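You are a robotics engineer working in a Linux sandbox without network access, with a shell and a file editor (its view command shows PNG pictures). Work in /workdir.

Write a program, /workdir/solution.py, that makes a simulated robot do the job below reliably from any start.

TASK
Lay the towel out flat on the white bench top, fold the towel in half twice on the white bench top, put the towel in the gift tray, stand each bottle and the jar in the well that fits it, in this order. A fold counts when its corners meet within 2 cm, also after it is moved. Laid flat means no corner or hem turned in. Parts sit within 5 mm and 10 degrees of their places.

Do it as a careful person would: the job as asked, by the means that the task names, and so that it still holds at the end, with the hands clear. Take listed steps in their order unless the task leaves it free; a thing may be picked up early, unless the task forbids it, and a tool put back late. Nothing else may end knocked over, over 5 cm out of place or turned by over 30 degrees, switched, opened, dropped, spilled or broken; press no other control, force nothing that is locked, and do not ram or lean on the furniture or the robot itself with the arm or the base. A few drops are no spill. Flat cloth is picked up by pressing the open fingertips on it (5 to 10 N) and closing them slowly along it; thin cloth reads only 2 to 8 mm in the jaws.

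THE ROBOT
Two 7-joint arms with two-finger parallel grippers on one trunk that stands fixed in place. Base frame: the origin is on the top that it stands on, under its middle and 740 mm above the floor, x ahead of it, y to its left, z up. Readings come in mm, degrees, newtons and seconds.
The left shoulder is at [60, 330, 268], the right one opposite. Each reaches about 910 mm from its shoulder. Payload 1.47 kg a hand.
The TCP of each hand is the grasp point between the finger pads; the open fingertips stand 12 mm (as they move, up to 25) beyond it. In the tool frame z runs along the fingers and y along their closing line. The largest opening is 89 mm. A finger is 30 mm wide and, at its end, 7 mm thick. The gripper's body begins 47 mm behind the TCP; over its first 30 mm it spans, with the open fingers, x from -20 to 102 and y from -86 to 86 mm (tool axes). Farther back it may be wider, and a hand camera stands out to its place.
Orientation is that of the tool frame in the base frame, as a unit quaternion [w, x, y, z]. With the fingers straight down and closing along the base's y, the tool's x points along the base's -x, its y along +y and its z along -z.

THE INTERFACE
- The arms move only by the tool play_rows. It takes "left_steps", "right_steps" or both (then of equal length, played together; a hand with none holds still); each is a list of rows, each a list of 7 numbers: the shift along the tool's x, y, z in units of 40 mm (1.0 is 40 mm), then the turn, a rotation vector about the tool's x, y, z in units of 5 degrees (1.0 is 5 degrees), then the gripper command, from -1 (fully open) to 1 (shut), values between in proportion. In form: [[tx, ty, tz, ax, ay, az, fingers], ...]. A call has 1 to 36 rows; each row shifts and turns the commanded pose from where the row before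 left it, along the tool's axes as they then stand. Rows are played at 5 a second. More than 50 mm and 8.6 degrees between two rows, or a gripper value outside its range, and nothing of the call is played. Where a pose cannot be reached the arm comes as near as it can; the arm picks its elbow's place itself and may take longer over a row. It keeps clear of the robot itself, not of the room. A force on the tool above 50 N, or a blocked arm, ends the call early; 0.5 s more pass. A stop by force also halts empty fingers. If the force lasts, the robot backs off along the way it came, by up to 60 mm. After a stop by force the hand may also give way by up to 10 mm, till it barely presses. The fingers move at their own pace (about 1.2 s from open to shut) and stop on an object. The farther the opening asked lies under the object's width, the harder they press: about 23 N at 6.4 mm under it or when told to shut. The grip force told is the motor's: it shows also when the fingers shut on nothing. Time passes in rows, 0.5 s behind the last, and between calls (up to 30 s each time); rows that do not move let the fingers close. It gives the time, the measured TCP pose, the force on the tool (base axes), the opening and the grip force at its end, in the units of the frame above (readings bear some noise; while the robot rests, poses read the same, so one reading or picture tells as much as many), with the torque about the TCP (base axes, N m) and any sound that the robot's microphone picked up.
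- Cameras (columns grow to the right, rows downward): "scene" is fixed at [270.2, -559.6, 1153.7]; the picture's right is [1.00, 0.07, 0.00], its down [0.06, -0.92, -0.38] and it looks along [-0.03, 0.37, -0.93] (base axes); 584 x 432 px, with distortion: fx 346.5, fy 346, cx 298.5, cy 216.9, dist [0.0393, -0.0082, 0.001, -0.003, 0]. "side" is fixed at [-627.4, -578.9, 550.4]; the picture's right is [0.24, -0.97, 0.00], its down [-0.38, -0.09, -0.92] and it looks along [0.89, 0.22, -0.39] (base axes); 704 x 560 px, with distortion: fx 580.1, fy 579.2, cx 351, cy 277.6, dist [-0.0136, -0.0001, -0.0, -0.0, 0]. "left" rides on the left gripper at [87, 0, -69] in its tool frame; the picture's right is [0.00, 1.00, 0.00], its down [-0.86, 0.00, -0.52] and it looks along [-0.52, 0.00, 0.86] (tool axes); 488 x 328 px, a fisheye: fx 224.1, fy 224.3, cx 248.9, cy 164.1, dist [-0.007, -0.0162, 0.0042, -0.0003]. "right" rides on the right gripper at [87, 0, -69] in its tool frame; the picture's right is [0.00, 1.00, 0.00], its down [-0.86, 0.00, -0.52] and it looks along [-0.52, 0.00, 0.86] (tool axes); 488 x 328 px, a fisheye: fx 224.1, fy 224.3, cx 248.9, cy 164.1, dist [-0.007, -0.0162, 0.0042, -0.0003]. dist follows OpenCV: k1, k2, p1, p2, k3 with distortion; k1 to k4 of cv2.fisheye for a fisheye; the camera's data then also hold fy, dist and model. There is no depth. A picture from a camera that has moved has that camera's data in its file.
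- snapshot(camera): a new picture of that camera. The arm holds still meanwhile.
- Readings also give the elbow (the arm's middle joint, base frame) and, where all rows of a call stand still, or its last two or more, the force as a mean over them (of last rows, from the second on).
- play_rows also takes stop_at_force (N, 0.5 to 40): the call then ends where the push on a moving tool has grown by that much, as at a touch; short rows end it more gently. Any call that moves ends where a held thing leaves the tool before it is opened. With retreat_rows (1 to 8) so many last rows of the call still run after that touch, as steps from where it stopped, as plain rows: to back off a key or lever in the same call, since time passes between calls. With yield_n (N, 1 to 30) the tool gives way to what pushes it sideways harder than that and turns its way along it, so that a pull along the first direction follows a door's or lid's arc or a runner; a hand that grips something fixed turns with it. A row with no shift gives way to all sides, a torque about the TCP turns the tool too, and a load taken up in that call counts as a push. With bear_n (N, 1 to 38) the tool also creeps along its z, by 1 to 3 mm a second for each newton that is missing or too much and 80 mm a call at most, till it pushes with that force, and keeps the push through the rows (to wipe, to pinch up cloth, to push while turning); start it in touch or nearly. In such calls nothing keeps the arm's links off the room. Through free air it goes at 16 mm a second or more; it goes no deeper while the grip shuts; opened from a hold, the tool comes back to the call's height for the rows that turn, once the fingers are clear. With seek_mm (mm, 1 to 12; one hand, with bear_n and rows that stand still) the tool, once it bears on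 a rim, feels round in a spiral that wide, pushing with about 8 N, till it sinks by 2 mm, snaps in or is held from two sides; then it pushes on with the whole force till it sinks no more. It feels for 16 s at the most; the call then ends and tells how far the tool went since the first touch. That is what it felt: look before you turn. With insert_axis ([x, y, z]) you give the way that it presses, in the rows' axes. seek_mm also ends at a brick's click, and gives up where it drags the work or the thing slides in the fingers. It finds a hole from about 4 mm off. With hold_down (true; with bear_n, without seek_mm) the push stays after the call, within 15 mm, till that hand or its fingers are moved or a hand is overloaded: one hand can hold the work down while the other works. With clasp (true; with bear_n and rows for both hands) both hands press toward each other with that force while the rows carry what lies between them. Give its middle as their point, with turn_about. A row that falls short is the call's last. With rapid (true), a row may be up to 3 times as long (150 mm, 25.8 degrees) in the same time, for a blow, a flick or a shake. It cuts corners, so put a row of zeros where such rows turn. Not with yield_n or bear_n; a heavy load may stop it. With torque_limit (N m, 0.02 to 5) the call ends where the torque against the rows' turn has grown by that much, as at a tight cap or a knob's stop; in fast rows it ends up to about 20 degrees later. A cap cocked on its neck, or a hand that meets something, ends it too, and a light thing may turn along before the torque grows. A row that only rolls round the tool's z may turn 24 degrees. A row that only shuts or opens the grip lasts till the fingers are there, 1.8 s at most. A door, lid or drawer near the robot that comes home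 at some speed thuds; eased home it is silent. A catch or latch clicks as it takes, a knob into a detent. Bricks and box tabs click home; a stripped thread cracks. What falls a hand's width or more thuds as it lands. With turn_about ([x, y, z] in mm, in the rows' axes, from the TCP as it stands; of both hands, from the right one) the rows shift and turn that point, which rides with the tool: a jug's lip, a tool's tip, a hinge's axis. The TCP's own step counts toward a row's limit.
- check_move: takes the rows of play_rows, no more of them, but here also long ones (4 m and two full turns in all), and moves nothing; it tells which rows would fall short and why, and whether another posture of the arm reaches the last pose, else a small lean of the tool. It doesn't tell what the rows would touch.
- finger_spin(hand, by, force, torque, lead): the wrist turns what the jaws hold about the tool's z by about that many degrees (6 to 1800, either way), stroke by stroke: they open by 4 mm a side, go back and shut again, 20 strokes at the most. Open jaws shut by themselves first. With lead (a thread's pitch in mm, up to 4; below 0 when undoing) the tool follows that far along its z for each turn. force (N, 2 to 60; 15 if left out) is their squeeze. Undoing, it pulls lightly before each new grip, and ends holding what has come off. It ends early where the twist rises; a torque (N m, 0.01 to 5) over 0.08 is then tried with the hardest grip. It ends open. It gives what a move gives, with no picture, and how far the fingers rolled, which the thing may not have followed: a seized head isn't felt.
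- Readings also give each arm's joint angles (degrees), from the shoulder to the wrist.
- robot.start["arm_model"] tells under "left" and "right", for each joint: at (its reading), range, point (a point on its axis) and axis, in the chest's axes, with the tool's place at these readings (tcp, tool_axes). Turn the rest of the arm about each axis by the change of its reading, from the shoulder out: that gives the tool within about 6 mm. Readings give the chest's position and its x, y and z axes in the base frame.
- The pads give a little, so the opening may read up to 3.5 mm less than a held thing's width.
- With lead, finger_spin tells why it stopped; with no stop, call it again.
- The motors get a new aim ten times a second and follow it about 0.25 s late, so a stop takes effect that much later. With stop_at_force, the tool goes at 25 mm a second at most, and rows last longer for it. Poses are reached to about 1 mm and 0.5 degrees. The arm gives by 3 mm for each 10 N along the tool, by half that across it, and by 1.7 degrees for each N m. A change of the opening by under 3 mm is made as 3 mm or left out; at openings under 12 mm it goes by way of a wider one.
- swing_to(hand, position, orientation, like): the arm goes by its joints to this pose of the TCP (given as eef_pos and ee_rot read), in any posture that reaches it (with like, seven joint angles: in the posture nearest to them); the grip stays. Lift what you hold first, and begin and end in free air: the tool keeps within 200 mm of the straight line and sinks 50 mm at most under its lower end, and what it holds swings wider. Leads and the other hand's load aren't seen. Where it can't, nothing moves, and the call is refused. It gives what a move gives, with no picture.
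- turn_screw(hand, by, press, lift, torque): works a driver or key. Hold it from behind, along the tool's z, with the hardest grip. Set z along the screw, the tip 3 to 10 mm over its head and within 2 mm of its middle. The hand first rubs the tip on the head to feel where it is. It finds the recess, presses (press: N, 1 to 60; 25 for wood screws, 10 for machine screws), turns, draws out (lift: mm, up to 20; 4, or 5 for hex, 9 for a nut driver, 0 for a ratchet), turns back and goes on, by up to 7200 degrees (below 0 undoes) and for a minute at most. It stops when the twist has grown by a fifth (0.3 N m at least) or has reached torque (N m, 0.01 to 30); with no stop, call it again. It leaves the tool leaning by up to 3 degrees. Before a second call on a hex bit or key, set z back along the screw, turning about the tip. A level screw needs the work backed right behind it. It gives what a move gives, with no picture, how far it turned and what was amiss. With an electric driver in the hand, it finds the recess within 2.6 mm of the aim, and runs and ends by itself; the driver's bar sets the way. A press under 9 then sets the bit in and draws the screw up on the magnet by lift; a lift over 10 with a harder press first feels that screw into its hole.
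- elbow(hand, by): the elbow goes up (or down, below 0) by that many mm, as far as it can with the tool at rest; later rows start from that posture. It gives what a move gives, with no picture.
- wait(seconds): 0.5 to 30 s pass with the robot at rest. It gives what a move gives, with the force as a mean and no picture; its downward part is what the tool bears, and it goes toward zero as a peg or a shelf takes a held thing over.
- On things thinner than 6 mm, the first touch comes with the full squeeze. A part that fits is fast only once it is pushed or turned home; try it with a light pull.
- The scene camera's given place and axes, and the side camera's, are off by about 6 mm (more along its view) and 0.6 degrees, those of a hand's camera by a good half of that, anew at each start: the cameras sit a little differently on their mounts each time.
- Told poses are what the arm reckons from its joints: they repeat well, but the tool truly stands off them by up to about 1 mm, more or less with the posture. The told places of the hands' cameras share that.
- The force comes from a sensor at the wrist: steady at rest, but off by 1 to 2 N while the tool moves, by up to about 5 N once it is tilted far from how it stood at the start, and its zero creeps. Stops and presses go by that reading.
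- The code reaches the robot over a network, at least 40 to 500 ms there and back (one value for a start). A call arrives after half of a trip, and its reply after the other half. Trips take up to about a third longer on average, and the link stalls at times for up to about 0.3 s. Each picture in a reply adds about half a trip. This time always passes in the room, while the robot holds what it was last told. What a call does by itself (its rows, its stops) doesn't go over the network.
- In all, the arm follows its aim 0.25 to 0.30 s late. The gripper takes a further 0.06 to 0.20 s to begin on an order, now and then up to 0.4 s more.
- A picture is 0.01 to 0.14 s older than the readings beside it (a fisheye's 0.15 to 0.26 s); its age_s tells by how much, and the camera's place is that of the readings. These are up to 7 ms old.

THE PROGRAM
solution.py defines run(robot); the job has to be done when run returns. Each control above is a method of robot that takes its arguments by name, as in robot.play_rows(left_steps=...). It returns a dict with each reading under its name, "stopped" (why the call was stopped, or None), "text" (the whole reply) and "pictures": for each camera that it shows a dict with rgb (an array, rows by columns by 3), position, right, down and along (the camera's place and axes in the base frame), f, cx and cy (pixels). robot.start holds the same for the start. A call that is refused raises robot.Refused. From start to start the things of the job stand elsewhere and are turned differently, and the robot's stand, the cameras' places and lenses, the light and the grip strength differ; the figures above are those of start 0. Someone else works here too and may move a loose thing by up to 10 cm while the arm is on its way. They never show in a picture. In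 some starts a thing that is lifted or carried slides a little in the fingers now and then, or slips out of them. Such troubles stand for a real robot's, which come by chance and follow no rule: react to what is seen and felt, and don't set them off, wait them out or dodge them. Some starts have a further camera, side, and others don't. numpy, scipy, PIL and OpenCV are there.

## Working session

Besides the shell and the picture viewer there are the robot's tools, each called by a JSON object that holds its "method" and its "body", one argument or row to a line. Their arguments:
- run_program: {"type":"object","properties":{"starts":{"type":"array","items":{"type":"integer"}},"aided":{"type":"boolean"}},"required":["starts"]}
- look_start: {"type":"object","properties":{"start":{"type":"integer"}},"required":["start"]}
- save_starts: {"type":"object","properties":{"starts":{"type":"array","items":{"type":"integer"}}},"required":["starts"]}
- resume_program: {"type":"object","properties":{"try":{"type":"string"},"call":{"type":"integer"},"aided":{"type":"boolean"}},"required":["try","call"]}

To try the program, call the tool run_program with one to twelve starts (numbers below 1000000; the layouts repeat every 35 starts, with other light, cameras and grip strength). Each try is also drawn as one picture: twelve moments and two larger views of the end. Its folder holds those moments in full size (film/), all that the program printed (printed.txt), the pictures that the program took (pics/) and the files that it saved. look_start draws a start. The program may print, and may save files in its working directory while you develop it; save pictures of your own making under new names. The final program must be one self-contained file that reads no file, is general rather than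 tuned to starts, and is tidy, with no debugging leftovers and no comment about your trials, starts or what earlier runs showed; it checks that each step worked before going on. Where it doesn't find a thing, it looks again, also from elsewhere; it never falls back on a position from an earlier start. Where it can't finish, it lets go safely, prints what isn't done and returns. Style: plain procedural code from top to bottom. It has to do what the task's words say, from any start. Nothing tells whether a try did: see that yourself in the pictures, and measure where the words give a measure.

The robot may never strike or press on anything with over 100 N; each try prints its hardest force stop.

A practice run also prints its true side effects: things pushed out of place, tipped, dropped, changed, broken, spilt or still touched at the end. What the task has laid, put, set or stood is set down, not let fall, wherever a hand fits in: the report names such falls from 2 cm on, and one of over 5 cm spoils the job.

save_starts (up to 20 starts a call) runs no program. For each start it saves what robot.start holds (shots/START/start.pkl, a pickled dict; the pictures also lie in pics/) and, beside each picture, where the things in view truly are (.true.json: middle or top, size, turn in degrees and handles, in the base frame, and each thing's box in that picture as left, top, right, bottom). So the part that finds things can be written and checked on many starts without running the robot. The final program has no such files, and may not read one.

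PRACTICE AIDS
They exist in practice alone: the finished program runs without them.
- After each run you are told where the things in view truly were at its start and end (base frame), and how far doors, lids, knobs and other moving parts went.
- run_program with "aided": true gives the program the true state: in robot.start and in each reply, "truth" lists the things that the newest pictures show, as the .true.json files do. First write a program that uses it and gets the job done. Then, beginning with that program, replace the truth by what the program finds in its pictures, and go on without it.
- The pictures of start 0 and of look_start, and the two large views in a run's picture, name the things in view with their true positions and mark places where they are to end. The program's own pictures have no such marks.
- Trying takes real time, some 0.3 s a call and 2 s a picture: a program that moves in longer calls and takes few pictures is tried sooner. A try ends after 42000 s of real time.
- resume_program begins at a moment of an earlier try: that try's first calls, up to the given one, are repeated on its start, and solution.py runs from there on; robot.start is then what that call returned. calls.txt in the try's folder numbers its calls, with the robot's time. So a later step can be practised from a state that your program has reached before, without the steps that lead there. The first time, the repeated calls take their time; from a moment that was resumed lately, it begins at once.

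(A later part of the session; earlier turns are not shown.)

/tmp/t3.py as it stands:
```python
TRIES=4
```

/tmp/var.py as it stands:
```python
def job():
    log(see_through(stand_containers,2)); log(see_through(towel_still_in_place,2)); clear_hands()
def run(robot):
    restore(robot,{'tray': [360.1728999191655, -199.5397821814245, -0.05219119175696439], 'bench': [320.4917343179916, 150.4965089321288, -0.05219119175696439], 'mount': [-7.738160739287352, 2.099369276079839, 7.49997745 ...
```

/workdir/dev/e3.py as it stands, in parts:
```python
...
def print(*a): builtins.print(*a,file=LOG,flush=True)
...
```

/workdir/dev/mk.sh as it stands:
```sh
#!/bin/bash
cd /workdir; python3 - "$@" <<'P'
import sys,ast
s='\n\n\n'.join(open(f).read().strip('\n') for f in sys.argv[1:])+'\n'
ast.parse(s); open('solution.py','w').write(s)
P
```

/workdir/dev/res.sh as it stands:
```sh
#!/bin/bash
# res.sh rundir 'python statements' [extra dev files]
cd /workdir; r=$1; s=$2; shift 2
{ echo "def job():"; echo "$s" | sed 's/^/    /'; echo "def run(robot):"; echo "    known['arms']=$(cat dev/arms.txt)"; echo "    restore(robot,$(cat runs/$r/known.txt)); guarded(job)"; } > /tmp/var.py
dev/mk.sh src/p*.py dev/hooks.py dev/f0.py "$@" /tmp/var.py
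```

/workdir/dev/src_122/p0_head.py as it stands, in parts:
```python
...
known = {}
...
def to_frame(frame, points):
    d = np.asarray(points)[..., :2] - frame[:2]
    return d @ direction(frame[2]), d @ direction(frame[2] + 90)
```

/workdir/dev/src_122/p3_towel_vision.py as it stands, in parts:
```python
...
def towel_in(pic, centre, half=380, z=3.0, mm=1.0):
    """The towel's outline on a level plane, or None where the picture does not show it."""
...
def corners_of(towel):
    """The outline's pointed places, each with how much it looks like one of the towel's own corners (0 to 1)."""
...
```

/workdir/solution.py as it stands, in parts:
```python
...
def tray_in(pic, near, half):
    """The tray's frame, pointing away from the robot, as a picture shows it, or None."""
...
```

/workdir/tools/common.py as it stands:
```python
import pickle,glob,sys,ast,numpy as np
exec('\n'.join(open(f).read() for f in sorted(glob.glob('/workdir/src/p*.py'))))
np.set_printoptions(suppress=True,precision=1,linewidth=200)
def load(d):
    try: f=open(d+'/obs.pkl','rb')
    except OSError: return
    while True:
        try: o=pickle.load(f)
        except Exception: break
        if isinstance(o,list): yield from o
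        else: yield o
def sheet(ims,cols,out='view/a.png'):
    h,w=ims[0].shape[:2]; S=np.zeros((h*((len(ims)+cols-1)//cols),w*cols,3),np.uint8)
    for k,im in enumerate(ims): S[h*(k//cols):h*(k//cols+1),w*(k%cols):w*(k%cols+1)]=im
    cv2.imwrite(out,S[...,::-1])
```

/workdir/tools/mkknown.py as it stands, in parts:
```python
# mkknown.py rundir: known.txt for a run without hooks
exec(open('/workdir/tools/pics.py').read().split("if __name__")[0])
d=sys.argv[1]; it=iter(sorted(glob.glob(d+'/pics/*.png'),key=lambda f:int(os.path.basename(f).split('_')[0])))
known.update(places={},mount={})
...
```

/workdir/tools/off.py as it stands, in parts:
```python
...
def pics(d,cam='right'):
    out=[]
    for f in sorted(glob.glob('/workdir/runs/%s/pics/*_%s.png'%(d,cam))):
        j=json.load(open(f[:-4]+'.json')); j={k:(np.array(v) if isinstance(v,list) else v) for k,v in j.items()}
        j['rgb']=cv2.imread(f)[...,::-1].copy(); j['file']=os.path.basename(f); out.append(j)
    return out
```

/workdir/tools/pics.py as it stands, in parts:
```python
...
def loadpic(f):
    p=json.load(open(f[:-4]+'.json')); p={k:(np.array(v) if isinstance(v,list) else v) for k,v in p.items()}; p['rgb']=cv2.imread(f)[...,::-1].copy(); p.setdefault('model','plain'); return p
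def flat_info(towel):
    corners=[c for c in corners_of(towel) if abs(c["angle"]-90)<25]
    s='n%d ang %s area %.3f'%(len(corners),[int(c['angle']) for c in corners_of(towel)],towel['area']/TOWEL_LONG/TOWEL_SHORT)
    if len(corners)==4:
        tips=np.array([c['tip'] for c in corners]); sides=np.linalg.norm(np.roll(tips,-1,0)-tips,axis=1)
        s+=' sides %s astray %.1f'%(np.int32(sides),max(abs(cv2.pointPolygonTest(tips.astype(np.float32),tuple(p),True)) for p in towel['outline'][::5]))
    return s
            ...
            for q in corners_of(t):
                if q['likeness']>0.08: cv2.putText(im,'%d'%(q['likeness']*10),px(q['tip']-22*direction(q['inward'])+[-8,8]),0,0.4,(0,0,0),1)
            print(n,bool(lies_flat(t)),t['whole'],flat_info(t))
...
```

```bash
cd /workdir && python - <<'E'
import cv2,numpy as np
ims=[cv2.imread('runs/122_start384/pics/%d_right.png'%n) for n in (433,439,448,450,456,460)]
for n,im in zip((433,439,448,450,456,460),ims): cv2.putText(im,str(n),(5,20),0,0.7,(0,255,255),2)
cv2.imwrite('view/a.png',np.vstack([np.hstack(ims[:3]),np.hstack(ims[3:])]))
E
cat src/p8_containers.py
```

```text
# ---------------------------------------------------------------- finding the containers

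PIVOT = (23.0, 36.0)    # the point of a leaning container that is over its well's middle: from its foot, and its height


def well_of(name):
    return np.array([*to_base(known["tray"], *known["wells"][name]), known["tray"][2] + 90])


def floors_under(name, point):
    """The heights on which a container may rest at a point: its well, the bench, or else the block, towel or bay."""
    along, across = to_frame(known["tray"], point)
    if np.linalg.norm(point[:2] - well_of(name)[:2]) < 6:
        return [TRAY_FLOOR]
    if abs(along) > TRAY_SHAPE[0] / 2 + 10 or abs(across) > TRAY_SIDE + 10:
        return [0.0]
    return [TRAY_HEIGHT] if along > BAY_END else [TRAY_HEIGHT, TRAY_FLOOR + 2]


def leaning(name, cap):
    """The state of a container that leans out of its well with its cap over a point, or None if that is too far."""
    kind, off = CONTAINERS[name], cap[:2] - well_of(name)[:2]
    sine = np.linalg.norm(off) / (kind["height"] - kind["skirt"] / 2 - PIVOT[0])
    if sine > 1.1:
        return None
    return {"frame": np.array([*cap[:2], heading(off)]), "floor": TRAY_HEIGHT, "lying": 0,
            "lean": np.degrees(np.arcsin(min(sine, 0.8)))}


def container_in(pic, name, near, floors):
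    """A container's state, or None: its frame, the height it rests on, its width and tilt if it lies, or its lean."""
    for floor in floors:
        frame = cap_in(pic, name, near, 200, floor)
        if frame is not None:
            return {"frame": frame, "floor": floor, "lying": 0}
    cap = cap_in(pic, name, near, 30, TRAY_FLOOR, rough=True)
    frame = tilted_jar_in(pic, cap) if name == "jar" and cap is not None else None
    if frame is not None:
        return leaning(name, cap) or {"frame": frame, "floor": floors[0], "lying": 46, "tilt": 50}
    frame, width = lying_in(pic, name, near, 200, floors[0])
    if width:
        return {"frame": frame, "floor": floors[0], "lying": width, "tilt": 90}
    return None if cap is None else leaning(name, cap)


def stands_upright(pic, name, found):
    """Whether a picture from aside puts a container's cap at the same place, as it does only at the height assumed."""
    seen = cap_in(pic, name, found["frame"][:2], 40, found["floor"])
    return found["floor"] <= TRAY_FLOOR if seen is None else np.linalg.norm((seen - found["frame"])[:2]) < 5


def look_at_container(name, point):
    """How a container near a point stands or lies, seen from close above it, or None. Its neighbours are noted too."""
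    for _ in range(3):
        aside = leaning(name, point) and look_at_tray()
        floors, yaws = floors_under(name, point), bearing("right", point) + np.arange(-150, 151, 30)
        pic = look_down(point[:2], floors[0] + CONTAINERS[name]["height"] + 200, yaws, ["right"])[1]
        for other, found in known["containers"].items():
            if other != name and not found["lying"] and not found["floor"]:
                seen = cap_in(pic, other, found["frame"][:2], 130)
                if seen is not None and np.linalg.norm(seen[:2] - pic["position"][:2]) < 170:
                    found["frame"] = seen
        found = container_in(pic, name, point[:2], floors)
        if not found:
            return None
        if np.linalg.norm(found["frame"][:2] - point[:2]) < 20 and floors_under(name, found["frame"]) == floors:
            if not aside or found["lying"] or found["floor"] == TRAY_FLOOR and in_its_well(name):
                return found
            states = (container_in(pic, name, point[:2], [floor]) for floor in floors)
            upright = (state for state in states if state and not state["lying"] and stands_upright(aside, name, state))
            return next(upright, None) or leaning(name, found["frame"])
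        point = found["frame"]
    return None


def container_guesses(name):
    """Places where a container may be: where it was, then what the fixed camera and views from above show."""
    if name in known["containers"]:
        yield known["containers"][name]["frame"]
    for view in None, (0, -200), None, (0, 60), (-220, -130), (170, -150), None, (-220, 60), (0, 350), (-420, -130):
        if view is None:
            pic, point, half = picture("scene"), known["bench"][:2], 760
        else:
            point, half = to_base(known["tray"], *view), 330
            pic = look_down(point, 430, bearing("right", point) + np.arange(-120, 121, 40), ["right"])[1]
        yield cap_in(pic, name, point, half, rough=True)
        yield lying_in(pic, name, point, half)[0]


def find_container(name):
    """Note how a container stands or lies. False if it is not to be seen."""
    for guess in container_guesses(name):
        found = None if guess is None else look_at_container(name, guess)
        if found:
            known["containers"][name] = found
            return True
    known["containers"].pop(name, None)
    return False


def in_its_well(name):
    found = known["containers"].get(name)
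    return bool(found) and found["floor"] == TRAY_FLOOR and not found["lying"]


# ---------------------------------------------------------------- planning how to take a container
# A plan has the grip, the width between the jaws, how far the container reaches under the TCP (hold) and round it, the
# hand's turn at the well (seat) and a spare pose on the bench. With no seat, it is set down there to be taken anew.

HAND_RISE = 120.0       # a hand raised by this much from a grip passes over the containers
CARRY_FOOT = 44.0       # the height of a carried container's foot, unless another is in its way
LANE = 145.0            # how far from the tray's middle line containers are carried past it
JAW_PLAY = 16.0         # how much wider than a container the jaws are opened
RIGHTING = (-25, 65)    # the hand's pitch when it takes a lying container and when it has stood it up


def hand_points(gap):
    """Points all over the fingers, their links, the body, the camera and the wrist, in the tool frame."""
    boxes = [(-15, 15, gap / 2, gap / 2 + 12, -15, 25), (-16, 16, gap / 2, gap / 2 + 28, -47, -15),
             (-20, 20, 0, 86, -77, -47), (20, 102, 0, 30, -90, -47), (-45, 45, 0, 45, -280, -77)]
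    points = np.array([point for box in boxes for point in itertools.product(
        *(np.linspace(low, high, min(int((high - low) / 15) + 2, 7)) for low, high in zip(box[::2], box[1::2])))])
    return np.vstack([points, points * [1, -1, 1]])


def off_the_column(p, radius=260):
    """A pose of the right hand, moved forward if it is nearer to its column than this."""
    x, y = SHOULDER["right"][:2]
    return np.array([max(p[0], x + np.sqrt(radius ** 2 - (p[1] - y) ** 2)), *p[1:]]) if abs(p[1] - y) < radius else p


def others_than(name):
    """The other containers as upright cylinders: middle, radius and the height of the top."""
    for other, found in known["containers"].items():
        sizes = CONTAINERS[other]["body"][0], CONTAINERS[other]["height"]
        breadth, height = sizes[::-1] if found["lying"] else sizes
        if other != name:
            yield found["frame"][:2], breadth / 2 + 2, found["floor"] + height


def margin_at(name, p, width):
    """How far the right hand, open round a container, stays from the limits of reach, the tray and the others."""
    above, points = at_height(p, p[2] + HAND_RISE), p[:3] + hand_points(width + JAW_PLAY) @ tool_axes(p[3:]).T
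    along, across = to_frame(known["tray"], points)
    off_tray = np.max([abs(along) - TRAY_SHAPE[0] / 2, abs(across) - TRAY_SIDE, points[:, 2] - TRAY_HEIGHT], axis=0)
    sideways = abs(np.sin(np.radians(p[3] - bearing("right", p))))
    return min(way_margin({"right": [p, above, off_the_column(above)]}),
               np.linalg.norm(p[:2] - SHOULDER["right"][:2]) - 90 - 65 * sideways, 5 * off_tray.min(),
               *(np.maximum(np.linalg.norm(points[:, :2] - middle, axis=1) - radius, points[:, 2] - top).min()
                 for middle, radius, top in others_than(name)))


def free_spot(name):
    """A frame beside the tray, near a container, at which the hand can both take it lying and stand it up."""
    def worth(frame):
        room = [margin_at(name, pose(frame, 38, frame[2], pitch), 46) for pitch in RIGHTING]
        room += [np.linalg.norm(frame[:2] - middle) - radius - 60 for middle, radius, _ in others_than(name)]
        return min(20, *room) - np.linalg.norm(frame[:2] - known["containers"][name]["frame"][:2]) / 40

    points = [to_base(known["tray"], along, across)
              for across in (-185, 220, 320) for along in (-100, -30, 40, 110, 220)]
    frames = [np.array([*point, bearing("right", point) + turn]) for point in points for turn in (105, -105)]
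    return max(frames, key=worth)


def over_well(well, turn, hold, pitch):
    return pose(well, TRAY_FLOOR + hold, unwound("right", well, well[2] + turn), pitch)


def plans_for_standing(name):
    def width_at(turn):
        return kind["body"][0] if is_round(name) else abs(direction(turn)) @ kind["body"][1::-1]

    kind, found, well, spot = CONTAINERS[name], known["containers"][name], well_of(name), free_spot(name)
    point = found["frame"][:2]
    for pitch in (0, -12, 12, -24, 24, -33):
        hold = kind["grip"] + 15 * abs(np.sin(np.radians(pitch)))
        seats = {turn: margin_at(name, over_well(well, turn, hold, pitch), width_at(turn))
                 for turn in range(0, 360, 15 if is_round(name) else 90)}
        spare = max((pose(spot, hold, bearing("right", spot) + turn, pitch) for turn in (0, 45, -45, 90, -90)),
                    key=lambda p: min(margin_at(name, p, 46), 15))
        for turn in range(0, 360, 15):
            grip = pose(point, found["floor"] + hold, unwound("right", point, found["frame"][2] + turn), pitch)
            margin = margin_at(name, grip, width_at(turn))
            cost = abs(pitch) / 5 + width_at(turn) / 6 + abs(grip[3] - bearing("right", point)) / 100
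            plan = {"grip": grip, "width": width_at(turn), "hold": hold, "round": 24, "spare": spare}
            yield {**plan, "margin": margin, "cost": cost + 40, "seat": None}
            if turn in seats:
                seat = max((other for other in seats if is_round(name) or (other - turn) % 180 == 0),
                           key=lambda other: min(seats[other], 15) - abs(wrap(2 * other)) / 90
                           - abs(unwound("right", well, well[2] + other) - grip[3]) / 200)
                yield {**plan, "margin": min(margin, seats[seat]), "cost": cost, "seat": seat}


def plans_for_lying(name):
    """Plans that stand a lying container up or, where there is no room for that, lay it down on the free bench.

    A round one in the bay rolls down beside the towel, where only upright fingers get deep enough.
    """
    kind, found, spot = CONTAINERS[name], known["containers"][name], free_spot(name)
    frame, height = found["frame"], max(32, kind["body"][1] / 2 + 14)
    sunk = is_round(name) and found["tilt"] == 90 and len(floors_under(name, frame)) > 1
    hands = [(0, 0), (180, 0)] if sunk else [(0, RIGHTING[0]), *itertools.product((0, 180), (0, 15, -15))]
    for (turn, pitch), off in itertools.product(hands, (0, 20, -20)):
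        if abs(off) < kind["height"] / 4:
            righting = turn == 0 and pitch + found["tilt"] <= RIGHTING[1]
            point, z = to_base(frame, off + 10 * righting, 0), 0.88 * found["floor"] + height - 4 * sunk
            grip = pose(point, z, unwound("right", point, frame[2] + turn), pitch)
            spare = pose(spot, kind["height"] / 2 + off + 10, spot[2], pitch + found["tilt"]) if righting \
                else pose(spot, height, unwound("right", spot, spot[2] + turn), pitch)
            yield {"grip": grip, "width": found["lying"], "hold": max(spare[2], height), "round": 70, "spare": spare,
                   "seat": None, "margin": margin_at(name, grip, found["lying"]), "cost": abs(off) / 4 - 30 * righting}


def plans_for_leaning(name):
    """Plans that take a container out of the well in which it leans and stand it upright on the free bench."""
    kind, found, spot = CONTAINERS[name], known["containers"][name], free_spot(name)
    toward, (up, out) = found["frame"][2], (kind["grip"] - PIVOT[0]) * direction(found["lean"])
    point = well_of(name)[:2] + out * direction(toward)
    for (turn, sense), part in itertools.product(((0, 1), (180, -1)), (0, 0.5, 1)):
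        grip = pose(point, PIVOT[1] + up, unwound("right", point, toward + turn), -sense * part * found["lean"])
        spare = pose(spot, kind["grip"], unwound("right", spot, spot[2] + turn), grip[4] + sense * found["lean"])
        yield {"grip": grip, "width": kind["body"][0], "hold": kind["grip"] + 10, "round": 50, "spare": spare,
               "seat": None, "margin": margin_at(name, grip, kind["body"][0]), "cost": -5 * part}


def has_fallen(name):
    return bool(known["containers"][name]["lying"] or "lean" in known["containers"][name])


def plans_for(name):
    """The plans by which a container can be taken, the best first."""
    found = known["containers"][name]
    planner = plans_for_lying if found["lying"] else plans_for_leaning if "lean" in found else plans_for_standing
    plans = [plan for plan in planner(name) if plan["margin"] > -5]
    return sorted(plans, key=lambda plan: plan["cost"] - min(plan["margin"], 15))


def readiness(name):
    """0 if a container cannot be taken, 1 if it must be set aside, 2 if it can go to its well, 3 if it has fallen."""
    return max((3 if has_fallen(name) else 1 + (plan["seat"] is not None) for plan in plans_for(name)), default=0)


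# ---------------------------------------------------------------- standing the containers in their wells

def still_held(name):
    return gap_of("right") > max(CONTAINERS[name]["body"][1] - 5, known["gap"]["right"] + 2)


def cap_depth(pic, name):
    """How far under the TCP a picture shows the lower edge of a held container's cap. Sliding makes it grow."""
    kind, hand = CONTAINERS[name], pose_of("right")
    depths = kind["grip"] + kind["skirt"] - kind["height"] + np.arange(-6, 40, 0.5)
    face = np.tile(to_base(hand[[0, 1, 3]], kind["cap"][0] / 2, np.arange(-6, 7)), (len(depths), 1, 1))
    colour = sample(pic, tint(pic, kind["colour"]), face, hand[2] - depths[:, None, None]).max(1)
    ended = colour < 0.35 * np.maximum.accumulate(colour) - 0.05
    return depths[ended].min(initial=depths[-1])


def take_container(name, plans):
    """Grip a container by the first of these plans that the arm can follow, and lift it. Returns that plan, or None."""
    kind, found = CONTAINERS[name], known["containers"][name]
    for plan in plans[:12]:
        grip = plan["grip"]
        hover, above = at_height(grip, found["floor"] + kind["height"] + 48), at_height(grip, grip[2] + HAND_RISE)
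        travel({"right": off_the_column(above)}, {"right": WIDEST})
        if reachable("right", [above, hover, grip]):
            break
    else:
        raise Trouble(f"the {name} is out of reach")
    go({"right": [above, hover]})
    top = found["floor"] + kind["height"]
    taken = has_fallen(name) or cap_colour(picture("right"), name, grid(found["frame"], 8, 2), top).mean() > 0.7
    if taken:
        go({"right": [hover] * 2}, {"right": plan["width"] + JAW_PLAY})
        move({"right": [grip]}, step=10, stop_at_force=3)
        taken = pose_of("right")[2] < grip[2] + 8
    if taken:
        set_fingers({"right": kind["body"][1] - 7}, 6)
        taken = still_held(name) and (plan["seat"] is None or abs(gap_of("right") - plan["width"] + 1) < 4)
        if not taken:
            set_fingers({"right": plan["width"] + JAW_PLAY}, 3)
    held = pose_of("right")
    if taken:
        cap = cap_depth(picture("right"), name)
        go({"right": [at_height(held, held[2] + 20)]}, step=15)
        return {**plan, "ahead": to_frame(held[[0, 1, 3]], found["frame"])[0], "cap": cap}
    go({"right": [at_height(held, above[2]), off_the_column(above)]}, step=25)
    return None


def carry(name, plan, stops):
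    """Carry a container through these poses, no higher than it and the hand need to pass over the other containers."""
    way = in_rows({"right": [pose_of("right")] * 2 + stops}, 25)["right"]
    load = np.column_stack([plan["round"] * direction(np.arange(0, 360, 30)).T, np.full(12, -plan["hold"])])
    heights = np.full(len(way), plan["hold"] + CARRY_FOOT)
    for k, p in enumerate(way):
        points = np.vstack([hand_points(plan["width"]) @ tool_axes(p[3:]).T, load, load * [0.5, 0.5, 1]])
        for middle, radius, top in others_than(name):
            near = points[np.linalg.norm(p[:2] + points[:, :2] - middle, axis=1) < radius + 12]
            heights[k] = max(heights[k], top + 15 - near[:, 2].min(initial=np.inf))
    way[:, 2] = maximum_filter1d(heights, 3)
    go({"right": list(way)}, step=26)


def way_round_tray(goal):
    """The right hand's stops on its way to a pose beyond the wells: off its column, then along the tray's side."""
    tray, start = known["tray"], pose_of("right")
    along, across = to_frame(tray, start)
    if along < -TRAY_SHAPE[0] / 2 and abs(across) < LANE:
        beside = pose(to_base(tray, -140, LANE * np.sign(across - to_frame(tray, SHOULDER["right"])[1])), *start[2:])
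        start = beside if way_margin({"right": [start, off_the_column(beside)]}) > 0 else start
    start = off_the_column(start)
    along, across = to_frame(tray, start)
    corner = pose(to_base(tray, WELLS_ALONG + 70, LANE * np.sign(across)), *goal[2:])
    needed = abs(across) > 90 and along < WELLS_ALONG + 60 and way_margin({"right": [corner]}) > 5
    return [start, corner, goal] if needed else [start, goal]


def held_as_taken(pic, name, plan):
    return still_held(name) and cap_depth(pic, name) < plan["cap"] + 6


def look_at_well(name, plan):
    """Carry a container past the tray's end and see that its well is where it was. False if it slid on the way."""
    for _ in range(3):
        well = well_of(name)
        view = over_well(well, plan["seat"], plan["hold"] + CARRY_FOOT, plan["grip"][4])
        camera = view[:3] + tool_axes(view[3:]) @ CAMERA_ON_TOOL
        ahead = (camera[2] - TRAY_HEIGHT) * np.tan(np.radians(view[4] - 8))
        view[:2] += well[:2] - camera[:2] - ahead * direction(view[3])
        view[:2] += 75 * np.sin(np.radians(known["tray"][2] - view[3])) * direction(view[3] + 90)
        views = [view + part * np.array([*(well[:2] - view[:2]), 0, 0, 0, 0]) for part in (0, 0.3, 0.6, 1)]
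        carry(name, plan, way_round_tray(next((p for p in views if way_margin({"right": [p]}) > 5), views[-1])))
        pic = picture("right")
        if not held_as_taken(pic, name, plan):
            return False
        seen = well_in(pic, name)
        if seen is not None and np.linalg.norm(seen[:2] - well[:2]) < 4.5:
            break
        go({"right": [at_height(pose_of("right"), 260)]}, step=25)
        frame = tray_in(picture("right"), known["tray"][:2], 330)
        known["tray"] = search_tray() if frame is None else frame
    return True


def seat_container(name, plan):
    """Lower a held container into its well, feeling for it if need be. True if it went in; it is then let go."""
    if not look_at_well(name, plan):
        return False
    seated, tray = over_well(well_of(name), plan["seat"], plan["hold"], plan["grip"][4]), known["tray"]
    seated[:2] -= plan["ahead"] * direction(seated[3])
    beyond = to_frame(tray, pose_of("right"))[0] - WELLS_ALONG
    carry(name, plan, [pose(seated[:2] + off * direction(tray[2]), *seated[2:]) for off in (beyond, min(beyond, 30))])
    if not held_as_taken(picture("right"), name, plan):
        return False
    carry(name, plan, [seated])
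    if still_held(name):
        move({"right": [at_height(seated, seated[2] - 4)]}, step=4, stop_at_force=3)
    if 8 < pose_of("right")[2] - seated[2] < 24 and held_as_taken(picture("right"), name, plan):
        down = -tool_axes(seated[3:])[2]
        play({"right": np.tile(pose_of("right"), (5, 1))}, bear_n=8, seek_mm=4, insert_axis=down.tolist())
    if not still_held(name) or pose_of("right")[2] > seated[2] + 8:
        return False
    known["containers"][name] = {"frame": well_of(name), "floor": TRAY_FLOOR, "lying": 0}
    set_fingers({"right": gap_of("right") + JAW_PLAY}, 4)
    return True


def set_aside(name, plan):
    """Set a held container down on the free bench."""
    spare = plan["spare"]
    carry(name, plan, [off_the_column(pose_of("right")), spare])
    if still_held(name):
        move({"right": [at_height(spare, spare[2] - 12)]}, step=5, stop_at_force=3)
        known["containers"][name] = {"frame": spare[[0, 1, 3]], "floor": 0.0, "lying": 0}
        set_fingers({"right": gap_of("right") + JAW_PLAY}, 4)


def transfer(name, plans):
    """Take a container, bring it to its well or else to the free bench, and raise the hand. True if it was taken."""
    plan = take_container(name, plans)
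    if plan and plan["seat"] is None:
        set_aside(name, plan)
    elif plan and not seat_container(name, plan) and still_held(name):
        set_aside(name, {**plan, "hold": plan["hold"] + 30})
    go({"right": [at_height(pose_of("right"), max(pose_of("right")[2], 190))]}, step=25)
    return plan is not None


def draw_from_tray(name):
    """Press the shut fingertips on a container that lies against the tray and draw it away."""
    found = known["containers"][name]
    along, across = to_frame(known["tray"], found["frame"])
    beside = abs(across) - TRAY_SIDE > abs(along) - TRAY_SHAPE[0] / 2
    away = known["tray"][2] + (90 * np.sign(across) if beside else 90 - 90 * np.sign(along))
    point = found["frame"][:2] - 8 * direction(away)
    top = max((pose(point, 80, unwound("right", point, away + turn)) for turn in (0, 180)),
              key=lambda p: margin_at(name, p, 0))
    if way_margin({"right": [top]}) < 0:
        raise Trouble(f"the {name} is out of reach")
    travel({"right": at_height(top, SAFE_Z)}, {"right": 0})
    go({"right": [top]}, step=25)
    move({"right": [at_height(top, 45)]}, step=5, stop_at_force=2)
    top = pose_of("right")
    move({"right": [top, top, pose(point + 45 * direction(away), *top[2:])]}, step=5, bear_n=3)
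    go({"right": [at_height(pose_of("right"), SAFE_Z)]}, step=25)


def stand_containers():
    """Stand the containers in their wells, if possible in an order in which none passes over a tall one."""
    look_at_tray()
    for name in reversed(CONTAINERS):
        find_container(name)
    misses = dict.fromkeys(CONTAINERS, 0)
    for _ in range(20):
        waiting = [name for name in CONTAINERS
                   if name in known["containers"] and not in_its_well(name) and misses[name] < 3]
        if not waiting:
            break
        name = max(waiting, key=readiness)
        if not find_container(name) or in_its_well(name):
            continue
        plans = plans_for(name)
        misses[name] = 0 if plans and transfer(name, plans) else misses[name] + 1
        if not plans and known["containers"][name]["lying"] and not known["containers"][name]["floor"]:
            draw_from_tray(name)
        find_container(name)
    missing = [name for name in CONTAINERS if not in_its_well(name)]
    if missing:
        raise Trouble(f"not in its well: the {' and the '.join(missing)}")
    return True
```

View /workdir/view/a.png

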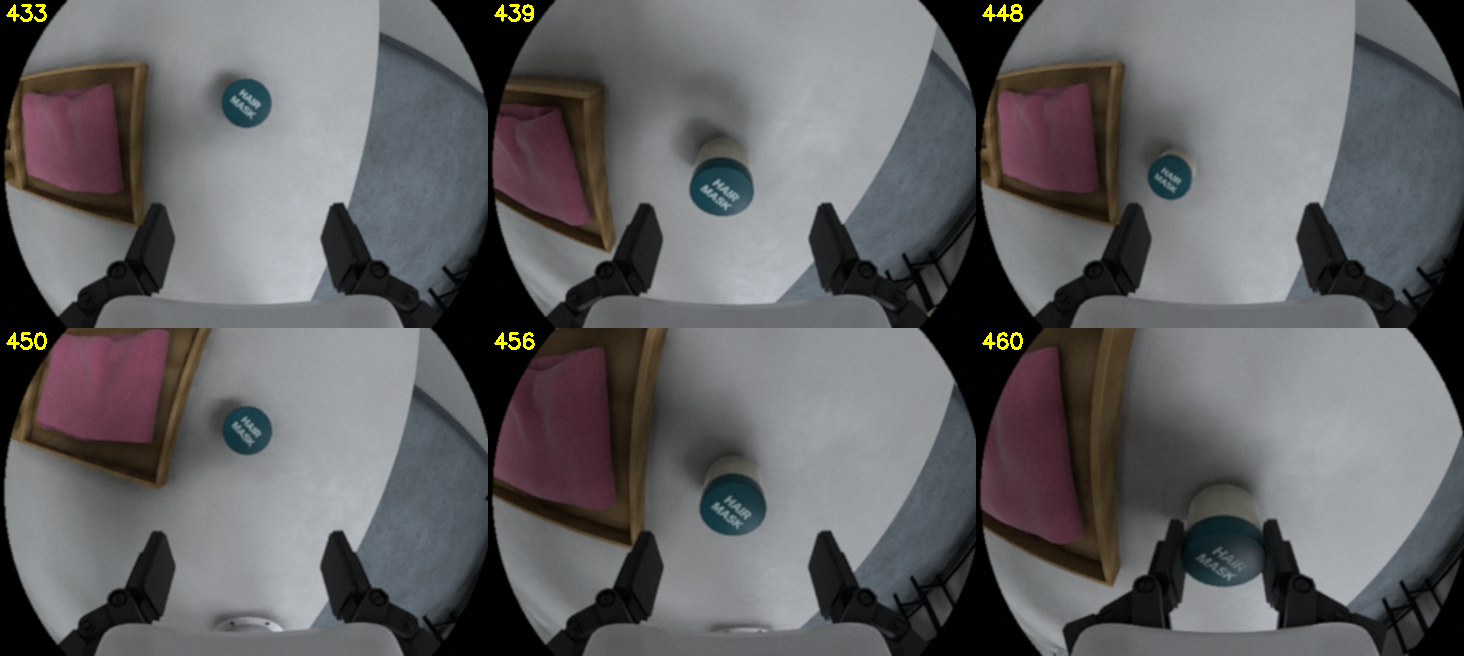

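```bash
cd /workdir && python - <<'E'
L=[l.split() for l in open('/workdir/runs/122_start384/calls.txt')]
t=0; s=''
for l in L:
    n=int(l[0]); d=float(l[1])-t; t=float(l[1])
    if l[3]=='snapshot': s+=' |%d'%n
    else: s+=' '+{'play_rows':'','swing_to':'sw','elbow':'el','wait':'w','check_move':'c'}[l[3]]+'%.0f'%(d*10)
print(s)
E
```

```text
 |1 27 19 24 |5 sw21 60 |8 23 |10 27 |12 43 |14 37 |16 19 |18 23 |20 |21 31 22 |24 sw20 30 el10 10 10 50 9 44 30 52 35 14 28 |38 59 12 10 67 8 30 w11 15 w11 42 52 37 12 50 |53 36 |55 29 9 10 53 7 40 28 53 24 14 26 |67 31 14 10 10 45 44 228 13 8 13 22 12 |80 35 |82 sw16 sw19 52 12 10 102 9 50 35 52 22 12 27 |96 39 17 10 118 9 30 w10 11 w11 11 w10 50 53 39 12 43 |113 44 10 10 102 10 25 18 11 w10 21 w11 36 40 30 13 22 16 |131 sw17 56 |134 68 22 10 10 104 8 46 26 23 30 34 22 |147 24 |149 sw19 21 14 94 36 |155 35 26 16 16 15 19 |162 26 |164 |165 25 |167 29 9 10 52 8 38 28 51 33 12 29 |179 sw15 34 20 el14 10 10 110 8 22 17 w11 12 w11 44 38 24 14 59 |198 sw16 42 10 10 115 9 27 10 w11 16 w11 58 32 28 12 30 |215 47 22 el12 17 10 114 14 31 w10 14 w10 36 44 23 15 18 44 |233 48 |235 sw26 55 17 10 122 10 31 w11 14 w11 44 36 9 22 12 58 |252 sw14 37 18 18 10 18 64 10 30 w10 14 w11 37 43 30 19 50 |270 sw22 57 |273 sw16 44 16 10 10 74 10 56 27 16 30 26 14 |287 25 |289 35 |291 sw13 37 14 143 36 |297 36 26 16 18 16 18 |304 sw41 19 12 |308 35 10 12 76 54 66 18 33 |317 20 9 40 20 18 |323 25 |325 25 |327 |328 27 |330 |331 23 |333 34 |335 |336 31 |338 24 |340 35 c0 18 |344 18 38 27 |348 11 46 |351 21 |353 42 40 18 17 20 |359 19 |361 19 c1 11 |365 15 39 22 |369 11 46 |372 20 |374 12 30 16 18 19 |380 20 |382 48 |384 11 sw20 22 c0 12 |390 10 24 18 18 18 8 18 |398 15 |400 14 |402 18 c1 12 |406 11 24 23 |410 11 12 50 |414 10 32 |417 20 |419 26 c1 12 |423 18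 24 24 |427 10 56 |430 27 |432 12 28 20 18 22 |438 21 |440 21 |442 29 c1 9 |446 16 35 22 |450 11 36 |453 54 37 16 16 14 |459 12 |461 19 c0 12 |465 17 37 20 |469 10 52 |472 19 |474 13 28 16 16 18 |480 20 |482 20 |484 9 26
```

```bash
cd /workdir && echo "TRIES=3" > /tmp/t3.py; dev/res.sh 120_start349 'log(known["reading"]["text"][:1000])
for h in HANDS:
    unwind(h); log(now(),h,known["reading"]["stopped"],brief(h),known["reading"][h+"_joint angles"])' /tmp/t3.py
```

```text
(no output)
```

{"method": "resume_program", "body": {
  "try": "122_start384",
  "call": 304,
  "aided": true
}}

```text
start 384: the program ran to its end; ended at 772 s after 1 calls; force stops 1, the hardest at 65 N; side effects: none; picture: runs/124_start384/film.png
truly, at the start (base frame, mm): towel middle [137.0, 114.0, 20.0], its own corners [[198.0, 91.0, 3.0], [144.0, 203.0, 4.0], [-9.0, 67.0, 3.0], [240.0, 44.0, 23.0]], 27% lying open; white bench top top [262.0, -92.0, 0.0], turned -45.0 degrees; tray top [515.0, -334.0, 5.0], turned -45.0 degrees; round conditioner bottle middle [623.0, -504.0, 44.0], turned 139.0 degrees; small shampoo bottle middle [737.0, -365.0, 51.0], turned -10.0 degrees; small mask jar middle [381.0, -573.0, 23.0], turned -168.0 degrees; gift tray middle [537.0, -311.0, 13.0], turned -45.0 degrees
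truly, at the end (base frame, mm): towel middle [312.0, -80.0, 11.0], its own corners [[191.0, -53.0, 13.0], [198.0, -59.0, 26.0], [197.0, -57.0, 3.0], [197.0, -55.0, 8.0]], 27% lying open; white bench top top [262.0, -92.0, 0.0], turned -45.0 degrees; tray top [520.0, -340.0, 5.0], turned -45.0 degrees; round conditioner bottle middle [623.0, -504.0, 44.0], turned 139.0 degrees; small shampoo bottle middle [737.0, -365.0, 51.0], turned -10.0 degrees; small mask jar middle [381.0, -573.0, 23.0], turned -168.0 degrees; gift tray middle [542.0, -317.0, 13.0], turned -45.0 degrees
```

```bash
cd /workdir && cp dev/solution_122.py solution.py; cat runs/124_*/log.txt
```

```text
taken
[c0 768s] left None l [274, 329, 510, -75] gap 23.6/0N F[-1, 0, -1] [17.6, -37.4, -7.6, 100.1, -5.2, 117.1, -65.7]
[c1 772s] right None r [281, -140, 241, 45] gap 88.8/0N F[0, 0, 0] [22.4, -52.5, 14.8, 158.6, 17.0, 59.3, -19.3]
```

```bash
cd /workdir && cat > /tmp/v.py <<'E'
import sys; sys.argv=['x']
exec(open('/workdir/tools/pics.py').read().split('def flat_info')[0])
d='runs/122_start384'; F=sorted(glob.glob(d+'/pics/*.png')); F=[f for f in F if not os.path.basename(f).startswith('000')]
S=[int(l.split()[0]) for l in open(d+'/calls.txt') if 'snap' in l]; print(len(F),len(S))
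K=ast.literal_eval(open('runs/120_start349/known.txt').read()); known.update(tray=np.array(K['tray']),bench=np.array(K['bench']),places={},missed=[],mount={})
ims=[]
for c in (113,131,215,235,252,270):
    f=F[S.index(c)]; p=loadpic(f); im=p['rgb'].copy(); cv2.putText(im,'%d %s'%(c,f[-13:-4]),(5,20),0,0.6,(255,255,0),2); ims.append(im)
    t=towel_in(p,np.array([350.,-50])); 
    if t: print(c,[(np.int32(to_frame(known['tray'],k['tip'])).tolist(),int(k['inward']-45),round(k['likeness'],1)) for k in corners_of(t)])
sheet(ims,3)
E
python /tmp/v.py
```

```text
95 95
113 [([293, 125], 111, np.float64(0.8)), ([361, 285], -168, np.float64(0.5)), ([345, 381], -146, np.float64(0.1)), ([35, 506], -64, np.float64(1.0)), ([-59, 247], 25, np.float64(0.9))]
131 [([16, 141], 49, np.float64(1.0)), ([287, 154], -218, np.float64(0.3)), ([281, 573], -136, np.float64(0.2)), ([15, 573], -48, np.float64(1.0))]
215 [([27, 103], 70, np.float64(0.6)), ([252, 238], -197, np.float64(0.9)), ([195, 487], -159, np.float64(0.6)), ([23, 603], -93, np.float64(0.5)), ([-12, 576], -19, np.float64(0.2))]
235 [([53, 173], 43, np.float64(1.0)), ([323, 162], 133, np.float64(0.7)), ([341, 565], -161, np.float64(0.0)), ([318, 587], -111, np.float64(0.0)), ([125, 601], -78, np.float64(0.0)), ([75, 568], -30, np.float64(0.0))]
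252 [([-18, 160], 48, np.float64(0.7)), ([250, 165], 133, np.float64(1.0)), ([243, 596], -134, np.float64(0.9)), ([6, 594], -63, np.float64(0.1))]
270 [([0, 168], 43, np.float64(1.0)), ([274, 156], 133, np.float64(0.9)), ([292, 584], -142, np.float64(0.8)), ([23, 602], -49, np.float64(0.9))]
```

View /workdir/view/a.png

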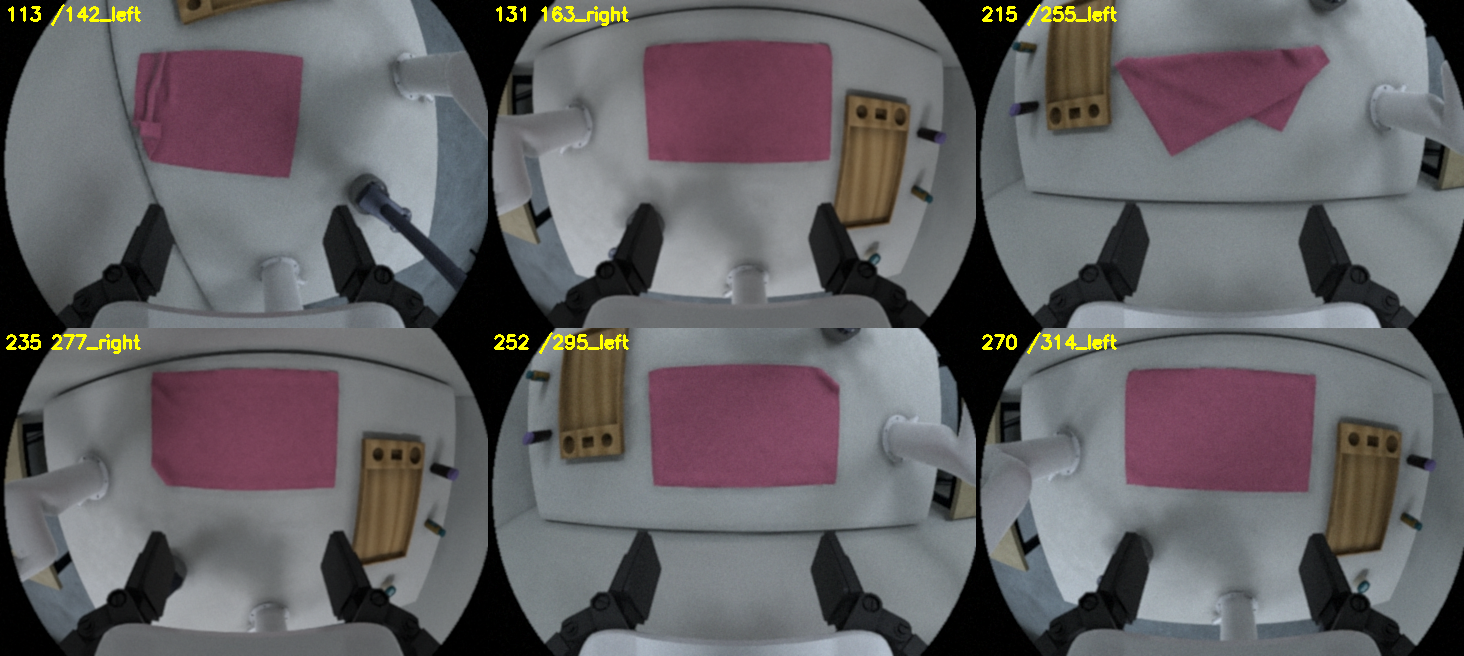

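```bash
cd /workdir && dev/res.sh 120_start349 'log(known["reading"]["text"][:800])
shot("left","a"); shot("right","a"); shot("scene","a")
log(move({h:[at_height(pose_of(h),33)] for h in HANDS},step=14)); log(known["reading"]["text"][:900])
shot("left","a"); shot("right","a"); shot("scene","a")' /tmp/t3.py
```

```text
(no output)
```

{"method": "resume_program", "body": {
  "try": "122_start384",
  "call": 257,
  "aided": true
}}

```text
start 384: the program ran to its end; ended at 651 s after 7 calls; force stops 1, the hardest at 65 N; side effects: none; picture: runs/125_start384/film.png
truly, at the start (base frame, mm): towel middle [137.0, 114.0, 20.0], its own corners [[198.0, 91.0, 3.0], [144.0, 203.0, 4.0], [-9.0, 67.0, 3.0], [240.0, 44.0, 23.0]], 27% lying open; white bench top top [262.0, -92.0, 0.0], turned -45.0 degrees; tray top [515.0, -334.0, 5.0], turned -45.0 degrees; round conditioner bottle middle [623.0, -504.0, 44.0], turned 139.0 degrees; small shampoo bottle middle [737.0, -365.0, 51.0], turned -10.0 degrees; small mask jar middle [381.0, -573.0, 23.0], turned -168.0 degrees; gift tray middle [537.0, -311.0, 13.0], turned -45.0 degrees
truly, at the end (base frame, mm): towel middle [350.0, 41.0, 3.0], its own corners [[414.0, -204.0, 13.0], [599.0, -13.0, 5.0], [286.0, 287.0, 4.0], [145.0, 97.0, 3.0]], 100% lying open; white bench top top [262.0, -92.0, 0.0], turned -45.0 degrees; tray top [520.0, -340.0, 5.0], turned -45.0 degrees; round conditioner bottle middle [623.0, -504.0, 44.0], turned 139.0 degrees; small shampoo bottle middle [737.0, -365.0, 51.0], turned -10.0 degrees; small mask jar middle [381.0, -573.0, 23.0], turned -168.0 degrees; gift tray middle [542.0, -317.0, 13.0], turned -45.0 degrees
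```

```bash
cd /workdir && cp dev/solution_122.py solution.py; cat runs/125_*/log.txt | grep -v "torque\|ee_rot\|allow\|chest"
```

```text
time: 648.1
left_eef_pos: [289.1, 266.8, 59.9]
left_contact_force: [-0.4, -0.2, -0.2]
left_finger_gap: 45.6
left_finger_force: 0.1
left_joint angles: [10.4, -27.7, 7.0, 174.5, 5.4, 33.3, 12.8]
left_elbow: [-30.0, 339.9, 552.2]
right_eef_pos: [582.1, -16.4, 60.4]
right_contact_force: [-0.5, -0.1, 0.8]
right_finger_gap: 46.4
right_finger_force: 0.0
right_joint angles: [6.3, 42.3, 31.1, 91.5, -25.4, 53.3, 137.6]
right_elbow: [286.0, -278.0, 455.0]
[c1 648s] #0 a ([[414, -204, 13], [599, -13, 5], [286, 287, 4], [145, 97, 3]], 1.0, 19.0)
[c2 648s] #1 a ([[414, -204, 13], [599, -13, 5], [286, 287, 4], [145, 97, 3]], 1.0, 19.0)
[c3 648s] #2 a ([[414, -204, 13], [599, -13, 5], [286, 287, 4], [145, 97, 3]], 1.0, 19.0)
None
time: 650.3
left_eef_pos: [288.9, 266.5, 33.4]
left_contact_force: [-0.5, 0.0, -0.3]
left_finger_gap: 45.6
left_finger_force: 0.0
left_joint angles: [10.2, -19.6, 7.5, 175.4, 5.4, 24.2, 13.0]
left_elbow: [11.0, 331.9, 561.8]
right_eef_pos: [582.8, -15.2, 32.9]
right_contact_force: [-0.7, -0.3, 0.3]
right_finger_gap: 46.4
right_finger_force: 0.1
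right_joint angles: [6.4, 45.5, 30.9, 91.2, -27.8, 51.1, 139.0]
right_elbow: [296.0, -276.1, 441.0]
stops so far: 2, the hardest at 65 N
[c5 650s] #3 a ([[414, -204, 13], [599, -13, 5], [286, 287, 4], [145, 97, 3]], 1.0, 19.0)
[c6 650s] #4 a ([[414, -204, 13], [599, -13, 5], [286, 287, 4], [145, 97, 3]], 1.0, 19.0)
[c7 650s] #5 a ([[414, -204, 13], [599, -13, 5], [286, 287, 4], [145, 97, 3]], 1.0, 19.0)
```

```bash
cd /workdir && cmp solution.py dev/solution_122.py && diff -r src dev/src_122 && echo same; cat > /tmp/v.py <<'E'
import sys; sys.argv=['x']
exec(open('/workdir/tools/pics.py').read().split('def flat_info')[0])
d='runs/122_start384'; F=sorted(glob.glob(d+'/pics/*.png')); F=[f for f in F if not os.path.basename(f).startswith('000')]
S=[int(l.split()[0]) for l in open(d+'/calls.txt') if 'snap' in l]
K=ast.literal_eval(open('runs/120_start349/known.txt').read()); known.update(tray=np.array(K['tray']),bench=np.array(K['bench']),places={},missed=[],mount={})
ims=[]
for c in [c for c in S if 67<=c<=252]:
    f=F[S.index(c)]; p=loadpic(f); im=cv2.resize(p['rgb'],(366,246)); cv2.putText(im,'%d %s'%(c,os.path.basename(f)[:-4]),(5,20),0,0.6,(255,255,0),2); ims.append(im)
    try: t=tray_in(p,known['tray'][:2],330)
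    except Exception as e: t=None
    print(c,os.path.basename(f),np.int32(p['position']),None if t is None else t.round(1))
sheet(ims,5)
E
python /tmp/v.py
```

```text
same
67 087_right.png [326  31 490] [ 529.7 -298.4   45.3]
80 103_scene.png [  85 -136 1214] [ 538.3 -316.    45. ]
82 105_left.png [317  30 491] None
96 122_left.png [363 -20 490] None
113 142_left.png [371 -31 489] None
131 163_right.png [385  45 490] None
134 166_right.png [378  -5 498] [ 539.  -311.6   45.3]
147 181_right.png [348 -83 400] None
149 183_right.png [ 514 -211  320] [ 532.2 -309.    44.8]
155 190_right.png [487 -96 298] [ 532.1 -308.7   45. ]
162 198_right.png [343 -70 329] None
164 200_right.png [203 -32 210] None
165 201_scene.png [  85 -136 1214] [ 538.3 -316.    45. ]
167 203_right.png [336 -69 490] [ 529.9 -305.5   45.4]
179 216_right.png [328  30 490] [ 532.1 -301.6   45.5]
198 237_left.png [370  31 490] None
215 255_left.png [376  32 488] None
233 275_scene.png [  85 -136 1214] [ 538.3 -321.    45. ]
235 277_right.png [413  87 487] None
252 295_left.png [373  29 489] None
```

View /workdir/view/a.png

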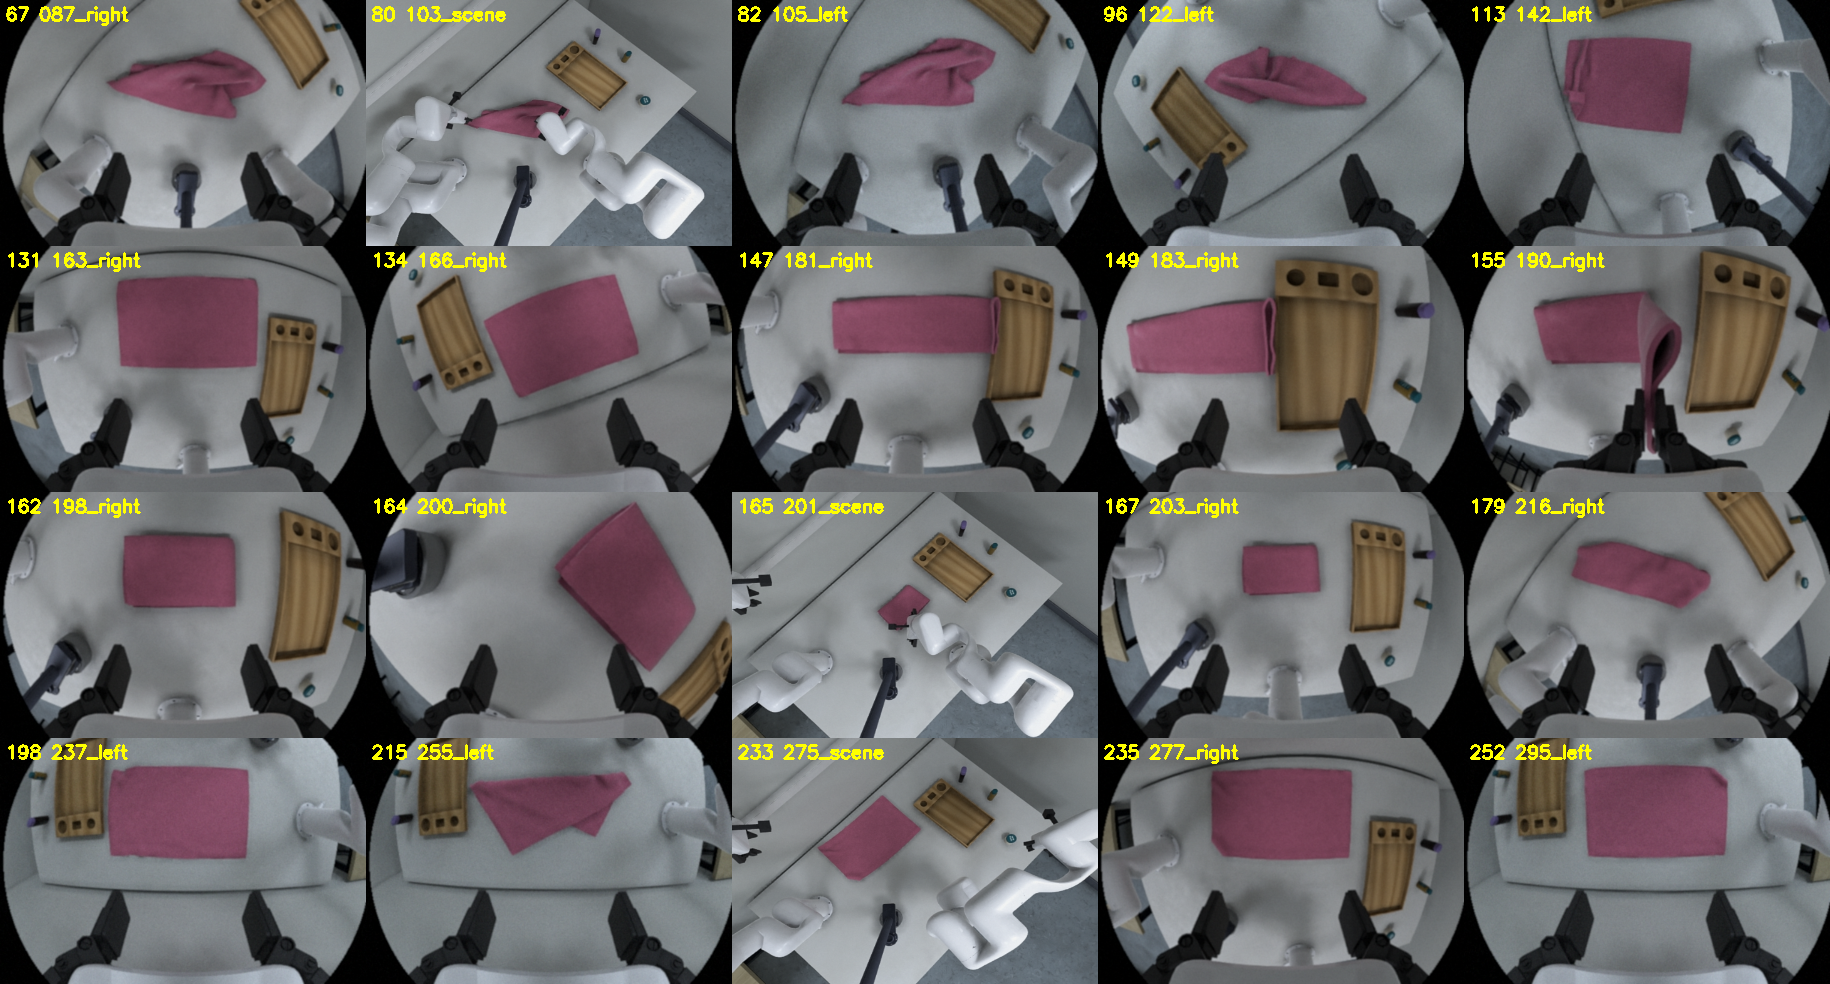

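```bash
cd /workdir && dev/res.sh 120_start349 'log(known["reading"]["stopped"],known["reading"]["text"])
shot("left","a"); shot("right","a"); shot("scene","a")
log(move({h:[at_height(pose_of(h),pose_of(h)[2]+30),raised(h,pose_of(h),150)] for h in HANDS})); log(known["reading"]["text"])
shot("left","a"); shot("right","a"); shot("scene","a")' /tmp/t3.py
```

```text
(no output)
```

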